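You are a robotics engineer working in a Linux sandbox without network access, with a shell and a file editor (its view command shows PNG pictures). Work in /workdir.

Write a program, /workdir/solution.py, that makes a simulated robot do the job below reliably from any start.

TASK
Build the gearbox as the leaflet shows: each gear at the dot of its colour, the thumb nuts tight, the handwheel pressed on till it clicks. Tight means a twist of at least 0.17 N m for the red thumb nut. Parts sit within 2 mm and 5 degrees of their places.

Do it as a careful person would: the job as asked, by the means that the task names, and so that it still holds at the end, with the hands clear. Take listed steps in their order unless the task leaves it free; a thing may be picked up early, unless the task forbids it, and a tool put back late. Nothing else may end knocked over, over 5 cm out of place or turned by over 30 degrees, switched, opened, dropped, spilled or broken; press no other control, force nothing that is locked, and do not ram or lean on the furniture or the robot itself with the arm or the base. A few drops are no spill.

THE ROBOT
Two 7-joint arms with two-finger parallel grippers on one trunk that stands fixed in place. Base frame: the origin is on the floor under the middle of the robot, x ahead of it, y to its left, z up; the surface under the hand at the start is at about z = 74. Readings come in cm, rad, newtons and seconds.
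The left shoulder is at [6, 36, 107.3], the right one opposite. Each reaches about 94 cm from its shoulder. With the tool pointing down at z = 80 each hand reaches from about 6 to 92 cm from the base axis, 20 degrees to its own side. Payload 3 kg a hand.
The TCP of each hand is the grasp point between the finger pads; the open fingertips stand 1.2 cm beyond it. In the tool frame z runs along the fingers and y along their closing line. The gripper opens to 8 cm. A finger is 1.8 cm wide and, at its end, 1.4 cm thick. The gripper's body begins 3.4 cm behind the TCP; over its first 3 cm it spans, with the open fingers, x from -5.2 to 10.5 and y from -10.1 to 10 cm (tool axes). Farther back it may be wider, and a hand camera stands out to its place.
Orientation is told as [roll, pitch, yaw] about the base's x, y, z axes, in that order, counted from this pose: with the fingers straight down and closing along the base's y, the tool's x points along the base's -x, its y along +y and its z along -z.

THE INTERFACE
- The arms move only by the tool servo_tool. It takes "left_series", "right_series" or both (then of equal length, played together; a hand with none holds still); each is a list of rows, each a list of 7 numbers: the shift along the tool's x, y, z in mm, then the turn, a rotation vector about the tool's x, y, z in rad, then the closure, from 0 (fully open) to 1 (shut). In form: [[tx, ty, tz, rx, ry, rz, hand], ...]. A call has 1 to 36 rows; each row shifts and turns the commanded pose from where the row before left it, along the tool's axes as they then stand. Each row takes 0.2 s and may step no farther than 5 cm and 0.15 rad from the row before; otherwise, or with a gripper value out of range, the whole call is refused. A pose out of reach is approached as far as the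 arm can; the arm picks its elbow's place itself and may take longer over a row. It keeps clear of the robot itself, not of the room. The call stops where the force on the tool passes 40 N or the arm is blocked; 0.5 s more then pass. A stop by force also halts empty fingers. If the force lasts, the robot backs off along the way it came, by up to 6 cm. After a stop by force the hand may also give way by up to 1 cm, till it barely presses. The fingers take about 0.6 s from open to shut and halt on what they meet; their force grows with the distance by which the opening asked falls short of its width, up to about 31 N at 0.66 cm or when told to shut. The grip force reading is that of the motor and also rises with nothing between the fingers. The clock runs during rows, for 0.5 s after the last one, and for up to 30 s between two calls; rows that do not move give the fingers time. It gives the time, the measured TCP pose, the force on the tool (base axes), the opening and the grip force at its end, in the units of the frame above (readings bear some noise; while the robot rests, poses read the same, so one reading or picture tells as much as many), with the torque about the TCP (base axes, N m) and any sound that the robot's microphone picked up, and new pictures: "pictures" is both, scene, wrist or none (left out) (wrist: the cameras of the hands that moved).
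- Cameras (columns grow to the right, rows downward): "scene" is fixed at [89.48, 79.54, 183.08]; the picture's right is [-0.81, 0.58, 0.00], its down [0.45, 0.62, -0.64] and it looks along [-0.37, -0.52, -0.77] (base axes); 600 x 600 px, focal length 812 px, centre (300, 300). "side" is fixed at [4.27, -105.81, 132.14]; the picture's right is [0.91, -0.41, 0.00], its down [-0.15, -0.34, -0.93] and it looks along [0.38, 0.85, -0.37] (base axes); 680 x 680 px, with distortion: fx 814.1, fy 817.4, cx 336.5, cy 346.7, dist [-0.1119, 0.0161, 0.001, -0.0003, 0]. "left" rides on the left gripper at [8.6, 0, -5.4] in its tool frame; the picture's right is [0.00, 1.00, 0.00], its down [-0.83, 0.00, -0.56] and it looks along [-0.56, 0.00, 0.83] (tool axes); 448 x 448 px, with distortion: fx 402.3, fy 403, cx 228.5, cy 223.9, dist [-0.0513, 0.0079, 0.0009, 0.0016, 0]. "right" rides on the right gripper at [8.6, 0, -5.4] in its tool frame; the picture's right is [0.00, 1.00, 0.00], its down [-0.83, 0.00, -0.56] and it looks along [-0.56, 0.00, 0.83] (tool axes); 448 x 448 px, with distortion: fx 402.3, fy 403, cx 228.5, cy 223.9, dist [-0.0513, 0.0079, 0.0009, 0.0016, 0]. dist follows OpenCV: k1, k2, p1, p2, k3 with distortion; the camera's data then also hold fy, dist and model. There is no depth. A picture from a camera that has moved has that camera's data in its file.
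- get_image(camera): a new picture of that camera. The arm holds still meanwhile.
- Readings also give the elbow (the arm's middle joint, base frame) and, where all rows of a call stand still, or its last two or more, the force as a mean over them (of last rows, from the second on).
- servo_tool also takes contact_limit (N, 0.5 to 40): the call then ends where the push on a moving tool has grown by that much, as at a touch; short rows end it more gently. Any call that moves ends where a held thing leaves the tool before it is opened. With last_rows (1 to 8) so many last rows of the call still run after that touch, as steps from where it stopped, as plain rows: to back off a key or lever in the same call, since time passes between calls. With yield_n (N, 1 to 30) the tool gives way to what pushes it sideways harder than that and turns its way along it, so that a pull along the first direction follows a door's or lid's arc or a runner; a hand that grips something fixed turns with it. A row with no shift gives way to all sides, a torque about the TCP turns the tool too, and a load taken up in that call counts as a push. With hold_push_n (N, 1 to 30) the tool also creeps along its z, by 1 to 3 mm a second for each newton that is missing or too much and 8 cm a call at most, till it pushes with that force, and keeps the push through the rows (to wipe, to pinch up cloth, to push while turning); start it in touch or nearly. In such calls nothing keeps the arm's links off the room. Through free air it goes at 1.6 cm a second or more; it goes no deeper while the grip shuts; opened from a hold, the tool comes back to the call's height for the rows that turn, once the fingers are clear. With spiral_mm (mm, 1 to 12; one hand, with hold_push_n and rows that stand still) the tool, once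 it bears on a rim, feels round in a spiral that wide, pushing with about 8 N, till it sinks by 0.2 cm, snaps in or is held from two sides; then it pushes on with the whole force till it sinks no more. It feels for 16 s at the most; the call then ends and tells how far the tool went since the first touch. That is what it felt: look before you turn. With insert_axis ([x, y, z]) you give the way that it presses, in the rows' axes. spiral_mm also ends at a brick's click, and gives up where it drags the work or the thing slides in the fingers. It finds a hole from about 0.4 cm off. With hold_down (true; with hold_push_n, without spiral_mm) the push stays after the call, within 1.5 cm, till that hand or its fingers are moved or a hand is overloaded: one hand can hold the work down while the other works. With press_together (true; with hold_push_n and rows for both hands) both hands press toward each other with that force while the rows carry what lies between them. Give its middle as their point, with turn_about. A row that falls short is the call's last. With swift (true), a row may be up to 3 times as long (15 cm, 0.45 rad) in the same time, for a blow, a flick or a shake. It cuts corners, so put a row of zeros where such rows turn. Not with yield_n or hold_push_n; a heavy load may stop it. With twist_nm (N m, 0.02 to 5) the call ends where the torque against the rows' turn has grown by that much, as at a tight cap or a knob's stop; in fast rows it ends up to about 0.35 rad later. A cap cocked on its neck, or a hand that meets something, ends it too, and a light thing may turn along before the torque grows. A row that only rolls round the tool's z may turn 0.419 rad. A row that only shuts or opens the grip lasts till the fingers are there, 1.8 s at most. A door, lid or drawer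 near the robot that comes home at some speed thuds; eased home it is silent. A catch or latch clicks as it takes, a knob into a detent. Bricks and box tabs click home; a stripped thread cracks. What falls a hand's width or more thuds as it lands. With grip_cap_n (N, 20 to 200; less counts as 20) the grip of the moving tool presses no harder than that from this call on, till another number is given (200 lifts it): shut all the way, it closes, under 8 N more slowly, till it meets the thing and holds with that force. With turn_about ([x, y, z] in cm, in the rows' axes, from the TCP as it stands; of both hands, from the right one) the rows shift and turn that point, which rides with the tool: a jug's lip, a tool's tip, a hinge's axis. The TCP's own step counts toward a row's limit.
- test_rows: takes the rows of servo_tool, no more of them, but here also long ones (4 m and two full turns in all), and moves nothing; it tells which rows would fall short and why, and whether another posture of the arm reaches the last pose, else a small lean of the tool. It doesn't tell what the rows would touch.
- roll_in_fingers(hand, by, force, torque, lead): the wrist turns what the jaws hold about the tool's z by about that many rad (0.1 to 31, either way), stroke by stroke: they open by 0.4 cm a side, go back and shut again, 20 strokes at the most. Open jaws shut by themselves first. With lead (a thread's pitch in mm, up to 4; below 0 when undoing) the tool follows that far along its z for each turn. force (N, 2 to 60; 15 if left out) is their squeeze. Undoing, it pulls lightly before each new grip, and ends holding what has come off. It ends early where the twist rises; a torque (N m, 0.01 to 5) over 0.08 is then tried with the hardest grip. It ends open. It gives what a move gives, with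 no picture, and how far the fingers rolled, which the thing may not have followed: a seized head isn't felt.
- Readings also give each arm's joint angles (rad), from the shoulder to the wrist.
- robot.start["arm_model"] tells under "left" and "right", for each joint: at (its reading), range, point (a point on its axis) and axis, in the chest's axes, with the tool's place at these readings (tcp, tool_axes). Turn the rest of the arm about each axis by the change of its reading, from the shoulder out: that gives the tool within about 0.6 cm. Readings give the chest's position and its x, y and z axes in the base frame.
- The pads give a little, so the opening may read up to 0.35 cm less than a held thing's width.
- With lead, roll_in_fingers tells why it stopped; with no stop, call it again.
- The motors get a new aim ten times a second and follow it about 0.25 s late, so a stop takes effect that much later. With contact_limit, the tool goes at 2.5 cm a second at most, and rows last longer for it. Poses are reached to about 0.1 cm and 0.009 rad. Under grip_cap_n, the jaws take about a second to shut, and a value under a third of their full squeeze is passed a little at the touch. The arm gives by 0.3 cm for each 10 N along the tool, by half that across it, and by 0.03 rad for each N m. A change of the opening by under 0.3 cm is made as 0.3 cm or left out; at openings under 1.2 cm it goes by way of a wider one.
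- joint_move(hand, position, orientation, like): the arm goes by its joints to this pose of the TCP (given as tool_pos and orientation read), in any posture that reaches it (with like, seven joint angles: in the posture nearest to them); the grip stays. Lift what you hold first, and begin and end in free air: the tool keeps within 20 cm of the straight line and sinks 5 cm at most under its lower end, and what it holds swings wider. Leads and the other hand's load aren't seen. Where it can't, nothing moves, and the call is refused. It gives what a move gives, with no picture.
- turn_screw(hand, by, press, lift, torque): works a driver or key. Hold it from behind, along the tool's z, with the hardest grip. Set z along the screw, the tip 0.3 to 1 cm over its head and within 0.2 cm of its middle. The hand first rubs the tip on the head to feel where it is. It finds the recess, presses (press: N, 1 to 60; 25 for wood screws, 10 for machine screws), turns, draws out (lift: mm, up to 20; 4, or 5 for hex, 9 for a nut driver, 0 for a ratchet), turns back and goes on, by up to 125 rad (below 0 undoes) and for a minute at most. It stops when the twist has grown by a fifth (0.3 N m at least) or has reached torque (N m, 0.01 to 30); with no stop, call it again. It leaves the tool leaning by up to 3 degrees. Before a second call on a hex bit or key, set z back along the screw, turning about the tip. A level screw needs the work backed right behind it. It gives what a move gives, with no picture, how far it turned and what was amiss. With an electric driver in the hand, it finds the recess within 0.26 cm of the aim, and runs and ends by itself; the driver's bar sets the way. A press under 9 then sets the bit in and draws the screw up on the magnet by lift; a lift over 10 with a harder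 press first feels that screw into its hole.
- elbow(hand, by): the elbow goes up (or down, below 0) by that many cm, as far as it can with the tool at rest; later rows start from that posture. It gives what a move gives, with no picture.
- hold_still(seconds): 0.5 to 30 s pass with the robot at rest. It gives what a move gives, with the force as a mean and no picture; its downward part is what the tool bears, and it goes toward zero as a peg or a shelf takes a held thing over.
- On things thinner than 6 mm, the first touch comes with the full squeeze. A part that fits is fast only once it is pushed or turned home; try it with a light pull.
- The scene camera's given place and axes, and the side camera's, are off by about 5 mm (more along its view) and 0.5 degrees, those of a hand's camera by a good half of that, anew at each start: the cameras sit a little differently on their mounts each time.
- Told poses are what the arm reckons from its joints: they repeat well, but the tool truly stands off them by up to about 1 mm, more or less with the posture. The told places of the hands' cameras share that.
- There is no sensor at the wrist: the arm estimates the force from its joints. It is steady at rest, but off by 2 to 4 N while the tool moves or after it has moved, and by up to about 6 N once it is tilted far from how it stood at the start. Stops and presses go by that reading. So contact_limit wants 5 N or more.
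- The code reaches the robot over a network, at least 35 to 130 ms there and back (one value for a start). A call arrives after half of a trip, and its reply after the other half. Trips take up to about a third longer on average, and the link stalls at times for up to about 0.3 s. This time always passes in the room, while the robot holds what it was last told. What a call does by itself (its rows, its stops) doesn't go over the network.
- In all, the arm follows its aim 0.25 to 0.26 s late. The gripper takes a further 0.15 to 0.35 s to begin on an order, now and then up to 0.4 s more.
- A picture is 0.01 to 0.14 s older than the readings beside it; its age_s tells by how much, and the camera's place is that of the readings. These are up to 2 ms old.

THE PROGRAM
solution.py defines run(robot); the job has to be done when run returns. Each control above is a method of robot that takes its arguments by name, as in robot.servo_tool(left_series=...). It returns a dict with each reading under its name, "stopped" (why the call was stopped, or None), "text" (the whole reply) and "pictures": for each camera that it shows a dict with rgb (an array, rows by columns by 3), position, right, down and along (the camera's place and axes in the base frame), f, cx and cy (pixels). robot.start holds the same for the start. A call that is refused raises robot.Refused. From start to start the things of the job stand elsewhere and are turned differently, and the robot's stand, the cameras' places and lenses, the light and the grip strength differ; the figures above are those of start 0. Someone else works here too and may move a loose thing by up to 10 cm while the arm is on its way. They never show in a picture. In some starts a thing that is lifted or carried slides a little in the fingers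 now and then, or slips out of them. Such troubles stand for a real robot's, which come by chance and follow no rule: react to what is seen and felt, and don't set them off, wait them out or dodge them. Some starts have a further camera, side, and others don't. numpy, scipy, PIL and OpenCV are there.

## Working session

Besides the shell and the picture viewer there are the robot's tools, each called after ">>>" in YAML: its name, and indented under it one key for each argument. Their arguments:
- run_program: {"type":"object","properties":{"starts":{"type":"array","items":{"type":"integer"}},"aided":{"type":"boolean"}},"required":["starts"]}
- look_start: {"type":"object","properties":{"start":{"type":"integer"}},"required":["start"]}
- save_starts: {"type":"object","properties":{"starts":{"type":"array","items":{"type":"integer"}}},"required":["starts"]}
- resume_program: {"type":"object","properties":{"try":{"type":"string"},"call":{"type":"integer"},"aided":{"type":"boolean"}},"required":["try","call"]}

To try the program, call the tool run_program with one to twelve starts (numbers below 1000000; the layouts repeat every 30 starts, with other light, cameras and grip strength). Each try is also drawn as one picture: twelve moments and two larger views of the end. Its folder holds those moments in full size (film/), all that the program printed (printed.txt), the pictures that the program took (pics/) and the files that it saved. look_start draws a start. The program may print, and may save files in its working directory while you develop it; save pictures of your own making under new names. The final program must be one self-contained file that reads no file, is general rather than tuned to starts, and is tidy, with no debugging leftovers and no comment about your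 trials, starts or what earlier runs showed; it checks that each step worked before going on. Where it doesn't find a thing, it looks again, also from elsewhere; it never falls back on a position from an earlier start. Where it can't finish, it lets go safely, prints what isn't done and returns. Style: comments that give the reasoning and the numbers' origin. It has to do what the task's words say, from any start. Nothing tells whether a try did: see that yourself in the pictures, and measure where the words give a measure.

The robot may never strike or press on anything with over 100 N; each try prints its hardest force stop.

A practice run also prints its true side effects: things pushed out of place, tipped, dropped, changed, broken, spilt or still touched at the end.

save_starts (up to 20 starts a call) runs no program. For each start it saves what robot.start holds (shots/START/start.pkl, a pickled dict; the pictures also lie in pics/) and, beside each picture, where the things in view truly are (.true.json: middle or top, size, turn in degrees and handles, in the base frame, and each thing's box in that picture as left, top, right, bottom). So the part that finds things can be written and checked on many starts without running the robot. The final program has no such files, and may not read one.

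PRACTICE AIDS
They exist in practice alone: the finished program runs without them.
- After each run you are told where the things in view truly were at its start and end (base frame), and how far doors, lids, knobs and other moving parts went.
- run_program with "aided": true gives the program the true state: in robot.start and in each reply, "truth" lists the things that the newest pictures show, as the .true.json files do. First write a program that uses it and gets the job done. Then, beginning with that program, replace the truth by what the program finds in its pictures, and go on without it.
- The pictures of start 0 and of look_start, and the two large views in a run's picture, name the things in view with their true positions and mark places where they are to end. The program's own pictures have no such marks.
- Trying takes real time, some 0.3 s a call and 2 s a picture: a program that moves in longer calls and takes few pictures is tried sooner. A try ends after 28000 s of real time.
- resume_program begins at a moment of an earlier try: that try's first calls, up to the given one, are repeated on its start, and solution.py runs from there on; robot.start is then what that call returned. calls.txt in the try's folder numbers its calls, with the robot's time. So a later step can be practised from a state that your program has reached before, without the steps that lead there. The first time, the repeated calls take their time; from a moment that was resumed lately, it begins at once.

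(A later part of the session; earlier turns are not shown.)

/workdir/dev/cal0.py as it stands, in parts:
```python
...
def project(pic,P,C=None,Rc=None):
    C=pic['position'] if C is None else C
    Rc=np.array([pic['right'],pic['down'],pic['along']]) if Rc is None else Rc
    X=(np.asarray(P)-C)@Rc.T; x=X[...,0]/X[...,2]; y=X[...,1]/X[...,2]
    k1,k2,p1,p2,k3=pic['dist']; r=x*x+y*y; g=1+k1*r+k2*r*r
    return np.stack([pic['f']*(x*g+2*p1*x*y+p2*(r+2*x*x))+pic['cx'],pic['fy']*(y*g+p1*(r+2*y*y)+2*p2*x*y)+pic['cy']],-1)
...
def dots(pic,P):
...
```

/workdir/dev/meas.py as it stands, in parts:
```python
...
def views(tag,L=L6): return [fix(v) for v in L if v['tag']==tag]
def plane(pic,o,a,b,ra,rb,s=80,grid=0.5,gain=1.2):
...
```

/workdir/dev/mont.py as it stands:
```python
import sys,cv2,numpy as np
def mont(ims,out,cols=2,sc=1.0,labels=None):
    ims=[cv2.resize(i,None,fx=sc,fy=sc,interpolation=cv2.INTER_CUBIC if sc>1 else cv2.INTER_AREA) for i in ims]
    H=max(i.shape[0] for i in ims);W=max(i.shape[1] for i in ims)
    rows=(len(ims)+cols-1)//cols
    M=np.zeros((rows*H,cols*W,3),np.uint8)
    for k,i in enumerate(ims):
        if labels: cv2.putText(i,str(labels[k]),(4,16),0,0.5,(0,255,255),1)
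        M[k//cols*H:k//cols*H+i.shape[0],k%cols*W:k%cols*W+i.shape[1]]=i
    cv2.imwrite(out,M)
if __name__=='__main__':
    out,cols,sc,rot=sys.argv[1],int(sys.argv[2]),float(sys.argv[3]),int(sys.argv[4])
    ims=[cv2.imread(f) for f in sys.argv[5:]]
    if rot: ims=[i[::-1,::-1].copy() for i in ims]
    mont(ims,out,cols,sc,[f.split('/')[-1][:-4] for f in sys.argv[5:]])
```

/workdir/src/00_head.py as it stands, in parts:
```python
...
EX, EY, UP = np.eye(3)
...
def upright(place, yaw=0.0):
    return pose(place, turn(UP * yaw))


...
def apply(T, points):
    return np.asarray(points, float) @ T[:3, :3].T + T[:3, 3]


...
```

View /workdir/v/a.png

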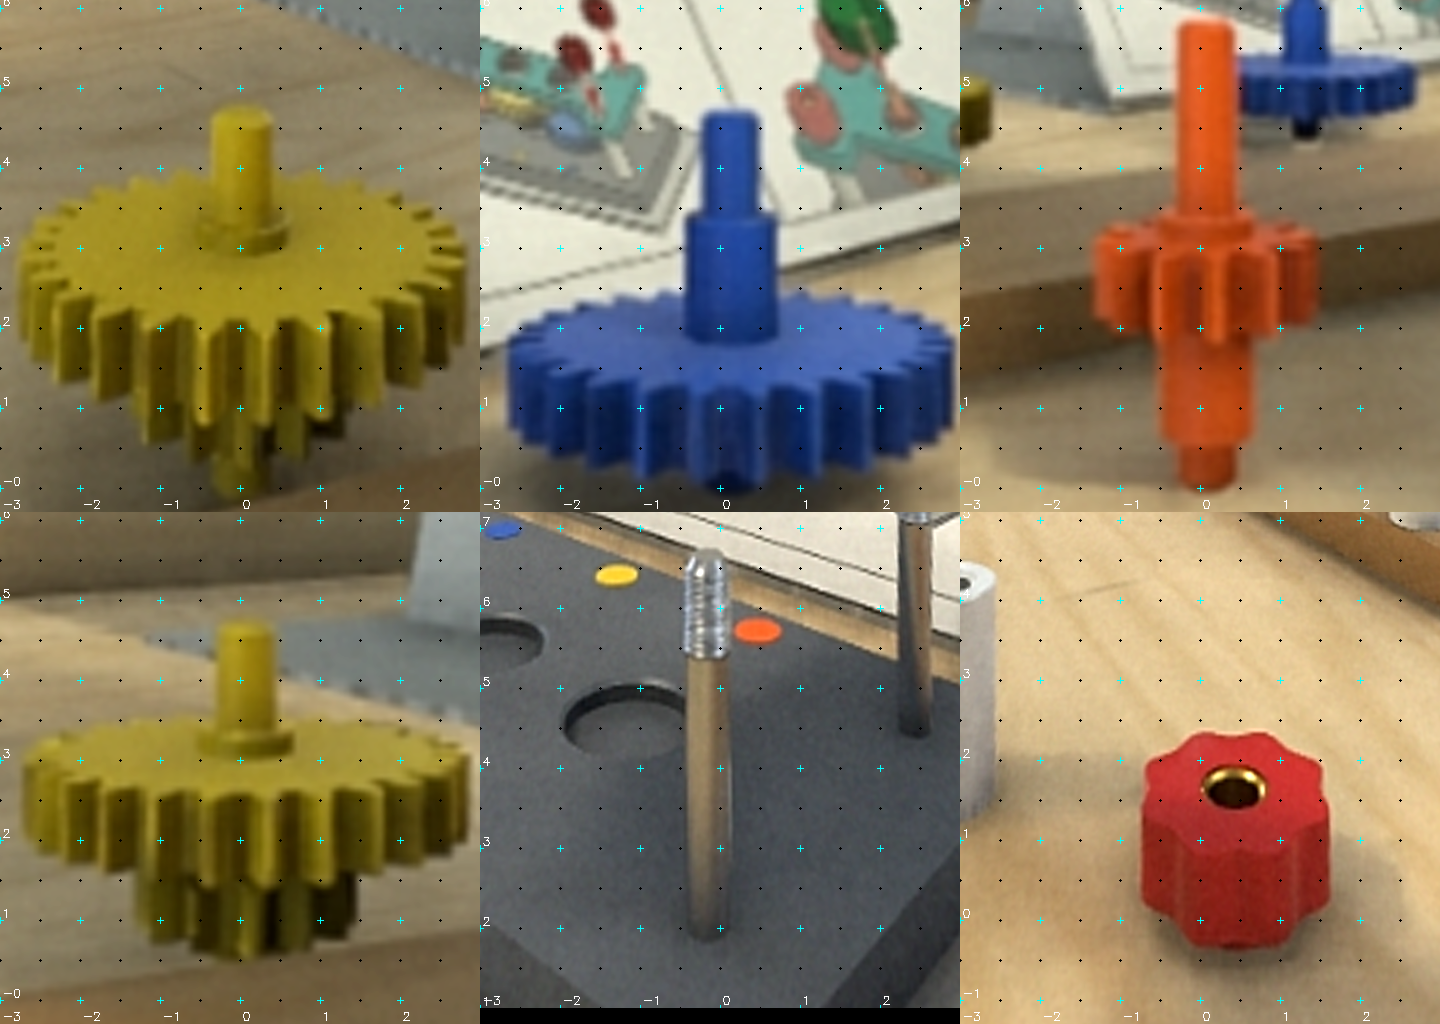

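View /workdir/v/b.png

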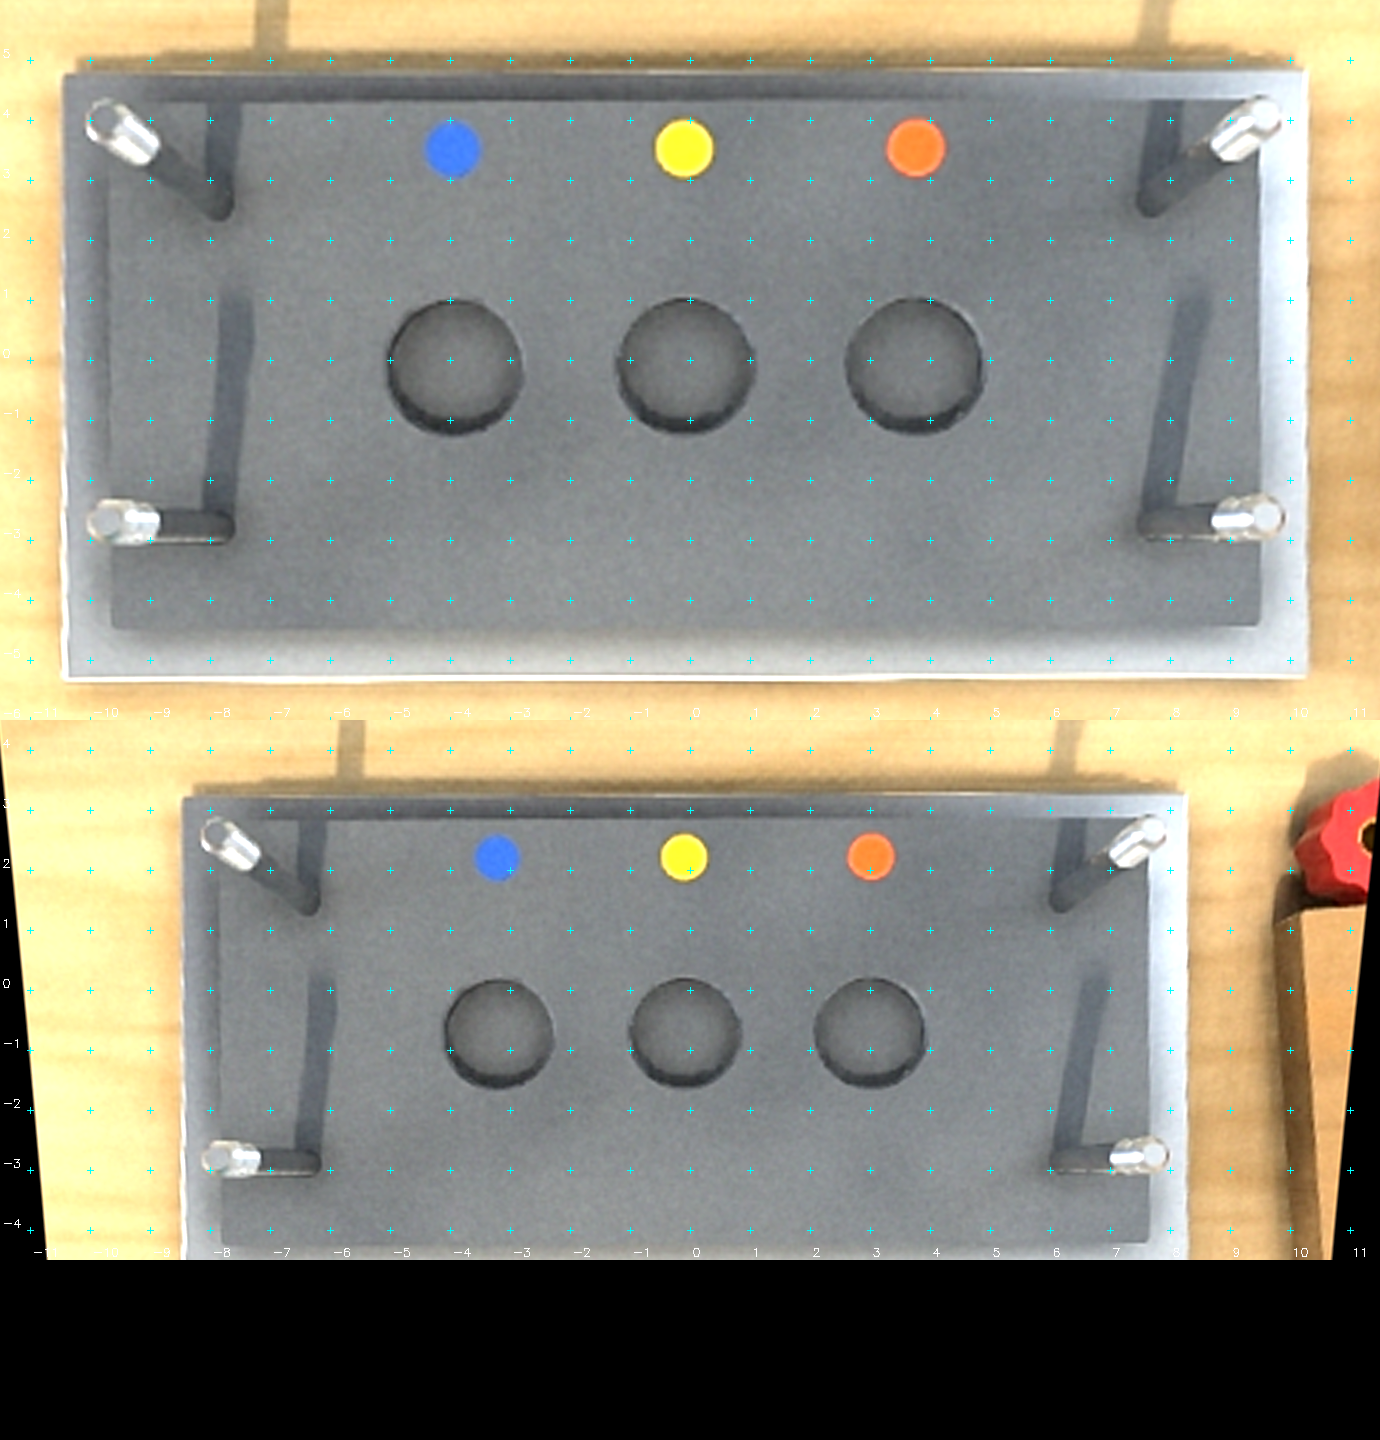

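```bash
cd /workdir; cat > dev/t.py <<'EOF'
exec(open('dev/meas.py').read())
from cal0 import dots
P0=np.array([[66.33,9.7,75.9],[66.34,5.84,75.9],[66.35,1.98,75.9]])
def avg(z,ra,rb,s):
    out=[]
    for v in views('cal'):
        D=dots(v,P0)
        if np.isnan(D).any(): continue
        def f(x): return (project(v,apply(upright([x[0],x[1],75.9],x[2]),[[-3.86,0,0],[0,0,0],[3.86,0,0]]))-D).ravel()
        x=least_squares(f,[66.34,5.84,-np.pi/2]).x; T=upright([x[0],x[1],z],-np.pi/2+0.0037)
        im=plane(v,apply(T,[0,-3.6,0]),T[:3,0],T[:3,1],ra,rb,s=s,grid=0,gain=1.0).astype(np.float32); im[im.sum(2)==0]=np.nan
        out.append(im)
    return np.nanmedian(out,0)
A=avg(75.9,(-10.5,10.5),(-5,5),60); g=A.mean(2)
def edges(prof,x0,s):
    d=np.gradient(cv2.GaussianBlur(prof[None].astype(np.float32),(0,0),1.5)[0]); o=[]
    for i in range(1,len(d)-1):
        if abs(d[i])>0.6 and abs(d[i])>=abs(d[i-1]) and abs(d[i])>abs(d[i+1]): o.append((round(x0+i/s,2),round(float(d[i]),1)))
    return o
print('y thru pocket',edges(g[::-1,620:641].mean(1),-5+1/60,60))
print('x thru pockets',edges(g[295:306].mean(0),-10.5,60))
B=avg(80.6,(-10.5,10.5),(-5,5),60)
for im in (A,B):
    for x in (-7.8,7.8,0,-3.86,3.86):
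        for y in (-2.7,2.7,0): cv2.drawMarker(im,(int((x+10.5)*60),int((5-y)*60)),(0,0,170),cv2.MARKER_CROSS,9)
mont([np.clip(np.nan_to_num(i)*1.5,0,255).astype(np.uint8) for i in (A,B)],'v/a.png',1)
ims=[]
V=views('gboard'); ims.append(plane(V[0],[55,37,75.35],-EY,EX,(-14,14),(-6,6),s=25,grid=1))
V=views('board'); ims.append(plane(V[0],[61,-18,75.4],-EY,EX,(-14,14),(-7,7),s=25,grid=1))
V=views('bboard'); ims.append(plane(V[0],[38,30,75.35],-EY,EX,(-14,14),(-7,7),s=25,grid=1))
V=views('rest'); ims.append(plane(V[2],[39,4,75.4],-EY,EX,(-14,14),(-7,7),s=25,grid=1))
ims+=[v['rgb'][::-1,::-1,::-1][50:400] for v in (V[0],views('bboard')[0])]
ims+=[v['rgb'][::-1,::-1,::-1][50:400] for v in views('leaf')[1::3]]
mont(ims,'v/b.png',2)
EOF
python3 dev/t.py 2>&1 | grep -v Warn
```

```text
y thru pocket [(-4.9, -0.7), (-4.73, -1.4), (-4.63, -1.2), (-4.45, 0.9), (-4.33, -0.7), (-1.18, -4.4), (-0.93, 2.4), (-0.73, 0.7), (0.78, -0.7), (0.92, -1.1), (1.08, 3.8), (3.0, -0.8), (3.15, 9.5), (3.3, -1.2), (3.9, 1.1), (4.05, -9.2), (4.22, 0.7), (4.4, -1.0), (4.52, 0.6), (4.67, 1.2), (4.9, 1.2)]
x thru pockets [(-10.43, -1.5), (-10.25, -1.5), (-10.02, -0.8), (-9.92, -0.9), (-9.78, -1.1), (-9.62, 1.4), (-7.83, -1.4), (-7.22, 1.8), (-4.98, -3.1), (-4.92, -2.7), (-4.8, 2.1), (-3.22, -0.6), (-3.08, -0.7), (-2.88, -1.1), (-2.73, 2.5), (-1.13, -2.7), (-0.97, 0.9), (0.93, -1.0), (1.1, 2.5), (2.67, -1.9), (2.73, -1.8), (4.72, -1.1), (4.97, 2.9), (8.0, -1.3), (8.58, 1.3), (9.5, 1.0), (9.65, 0.8)]
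```

View /workdir/v/a.png

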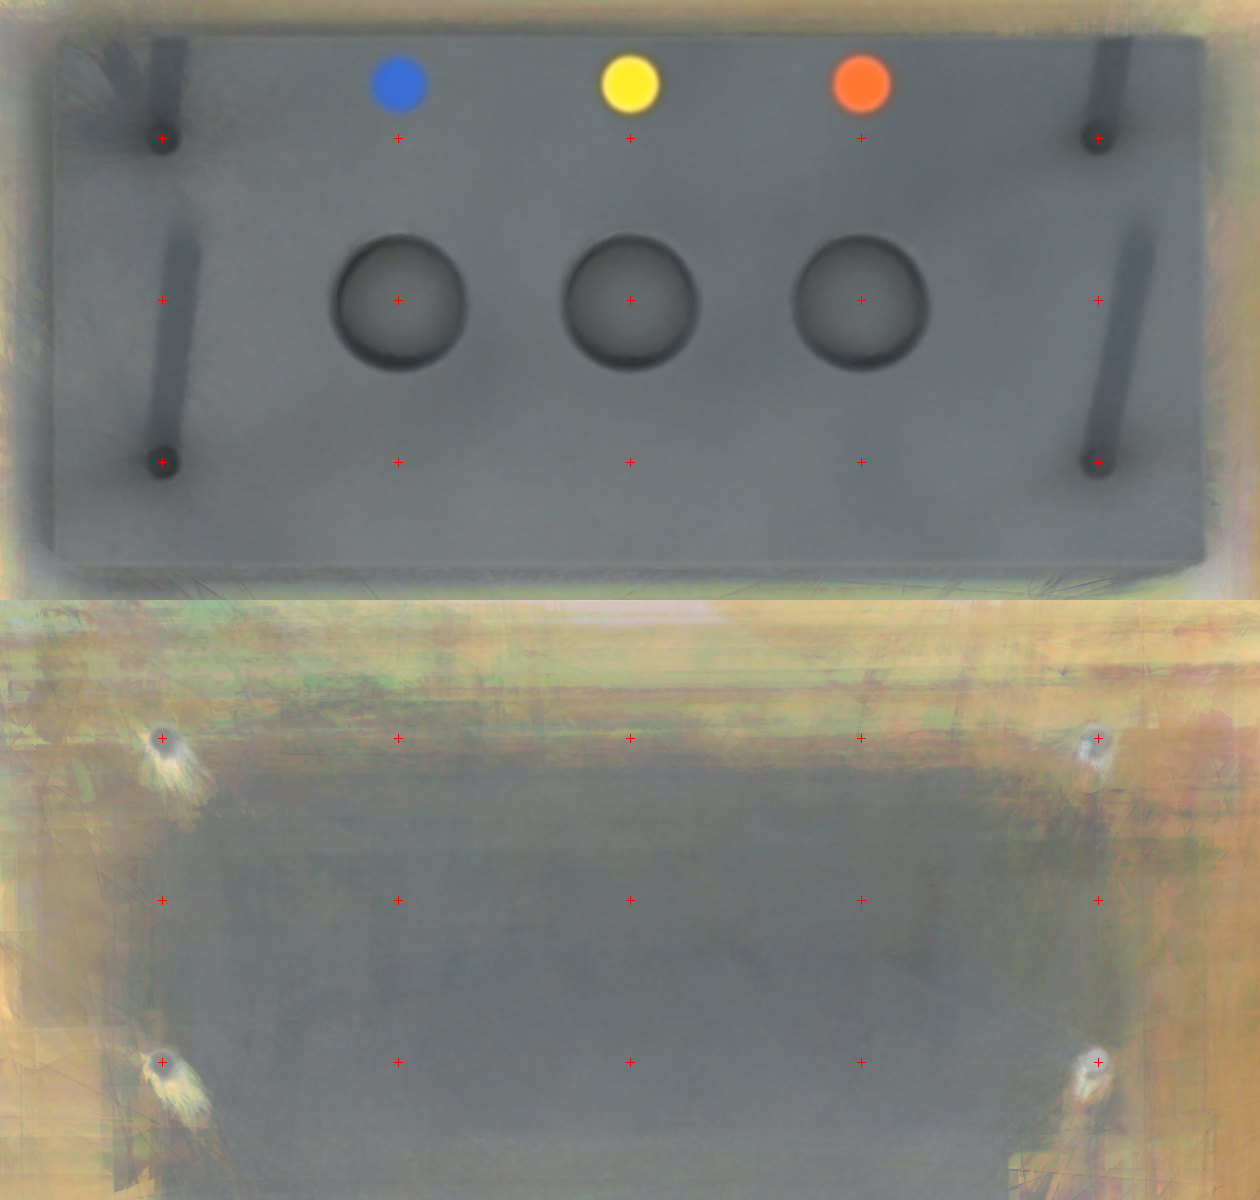

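View /workdir/v/b.png

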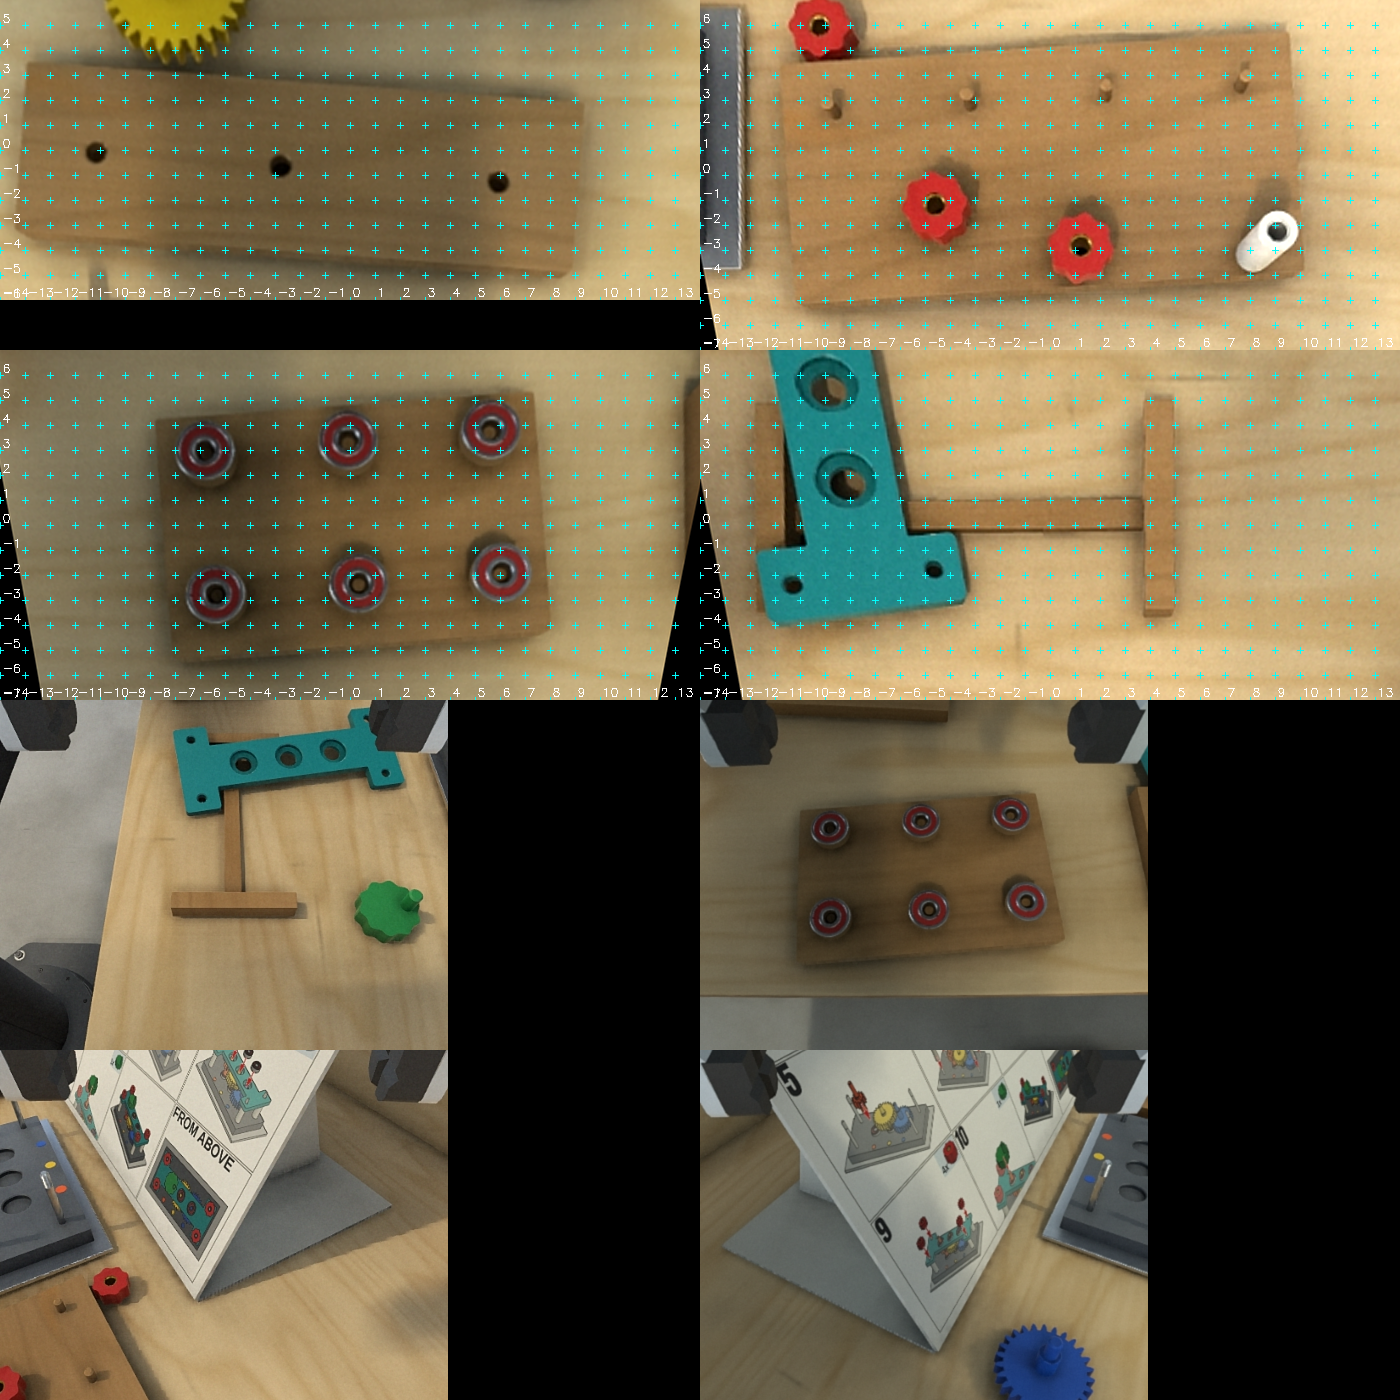

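```bash
cd /workdir
cat > dev/t.py <<'EOF'
exec(open('dev/meas.py').read())
import glob
import matplotlib; matplotlib.use('Agg')
EOF
python3 dev/t.py 2>&1 | tail -1
cat > dev/t.py <<'EOF'
exec(open('dev/meas.py').read())
import glob
np.set_printoptions(suppress=True,linewidth=200,precision=2)
def chroma(im):
    im=np.log(im+8.0); return np.stack([im[...,0]-im[...,1],im[...,2]-im[...,1]],-1)
H=[]
for f in sorted(glob.glob('runs/007_*/log.pkl')):
    log=pickle.load(open(f,'rb'))
    for h in ('left','right'):
        V=[v for v in log if v['hand']==h]
        ims=[cv2.GaussianBlur(v['pic']['rgb'].astype(np.float32),(0,0),0.7) for v in V]
        meds=[]
        for v,im in zip(V,ims):
            c=chroma(im[:330]); m=(c[...,0]-c[...,1]>0.3)&(c[...,0]<0.45)&(c[...,0]>0)&(c[...,1]>-0.8)
            meds.append(np.r_[np.median(c[m],0),np.median(im[:330][m][:,1])])
        meds=np.array(meds); med=np.median(meds[:6],0)
        print(f[9:16],h,med,meds.std(0),meds[:,2].min().round(),meds[:,2].max().round())
        g=np.exp([0.17-med[0],0,-0.38-med[1]])
        h2=np.zeros((300,300))
        for im in ims[6:]:
            c=chroma(im*g)[im.max(2)>35]; h2+=np.histogram2d(c[:,1],c[:,0],300,[[-2.2,1.3],[-1.8,1.7]])[0]
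        H.append(h2)
def draw(h,s):
    im=cv2.applyColorMap(np.clip(np.log1p(h/3)*30,0,255).astype(np.uint8),cv2.COLORMAP_INFERNO)[::-1]; im=cv2.resize(im,None,fx=s,fy=s)
    for a in np.arange(-1.5,1.6,0.5):
        for b in np.arange(-2,1.1,0.5):
            p=(int((a+1.8)/3.5*300*s),int((1.3-b)/3.5*300*s)); cv2.drawMarker(im,p,(255,255,0),0,5)
            if s>2 and (a==-1.5 or b==-2): cv2.putText(im,'%g,%g'%(a,b),p,0,0.4,(255,255,255))
    return im
cv2.imwrite('v/a.png',np.hstack([draw(sum(H)/4,3),np.vstack([np.hstack([draw(H[i],1),draw(H[i+1],1)]) for i in (4,8,14)])]))
EOF
python3 dev/t.py
```

```text
ModuleNotFoundError: No module named 'matplotlib'
start11 left [  0.15  -0.27 127.76] [ 0.01  0.01 11.17] 104.0 153.0
start11 right [  0.14  -0.26 127.56] [ 0.01  0.01 13.55] 98.0 151.0
start12 left [  0.19  -0.34 128.89] [ 0.01  0.02 13.44] 97.0 144.0
start12 right [  0.21  -0.33 120.55] [0.01 0.02 8.83] 90.0 132.0
start16 left [  0.18  -0.33 109.31] [ 0.01  0.01 13.56] 82.0 138.0
start16 right [  0.21  -0.33 102.44] [0.02 0.02 8.19] 80.0 118.0
start17 left [  0.13  -0.28 130.5 ] [0.01 0.01 7.6 ] 115.0 140.0
start17 right [  0.13  -0.26 130.29] [ 0.01  0.01 11.13] 97.0 147.0
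start2/ left [  0.14  -0.25 144.56] [ 0.01  0.01 12.12] 117.0 167.0
start2/ right [  0.17  -0.29 103.24] [0.01 0.01 7.29] 86.0 116.0
start20 left [  0.22  -0.34 164.67] [ 0.01  0.01 10.81] 128.0 178.0
start20 right [  0.15  -0.3  192.42] [ 0.01  0.01 18.28] 151.0 219.0
start22 left [  0.16  -0.26 118.99] [ 0.01  0.01 13.18] 88.0 139.0
start22 right [  0.18  -0.25 138.61] [ 0.01  0.01 12.12] 103.0 152.0
start23 left [  0.11  -0.25 142.78] [ 0.    0.01 13.07] 121.0 167.0
start23 right [  0.14  -0.25 158.72] [ 0.01  0.01 12.57] 127.0 188.0
start26 left [  0.13  -0.29 131.88] [ 0.01  0.01 15.56] 96.0 151.0
start26 right [  0.09  -0.26 132.32] [ 0.02  0.02 13.24] 92.0 145.0
start27 left [  0.14  -0.25 128.07] [0.01 0.01 8.99] 115.0 149.0
start27 right [  0.14  -0.24 140.52] [ 0.01  0.01 12.1 ] 117.0 168.0
start3/ left [  0.15  -0.29 166.11] [ 0.01  0.01 13.99] 123.0 172.0
start3/ right [  0.12  -0.25 146.75] [0.01 0.01 8.73] 119.0 151.0
start6/ left [  0.13  -0.31 167.82] [ 0.01  0.01 10.01] 144.0 183.0
start6/ right [  0.15  -0.3  159.32] [ 0.01  0.02 11.11] 130.0 176.0
```

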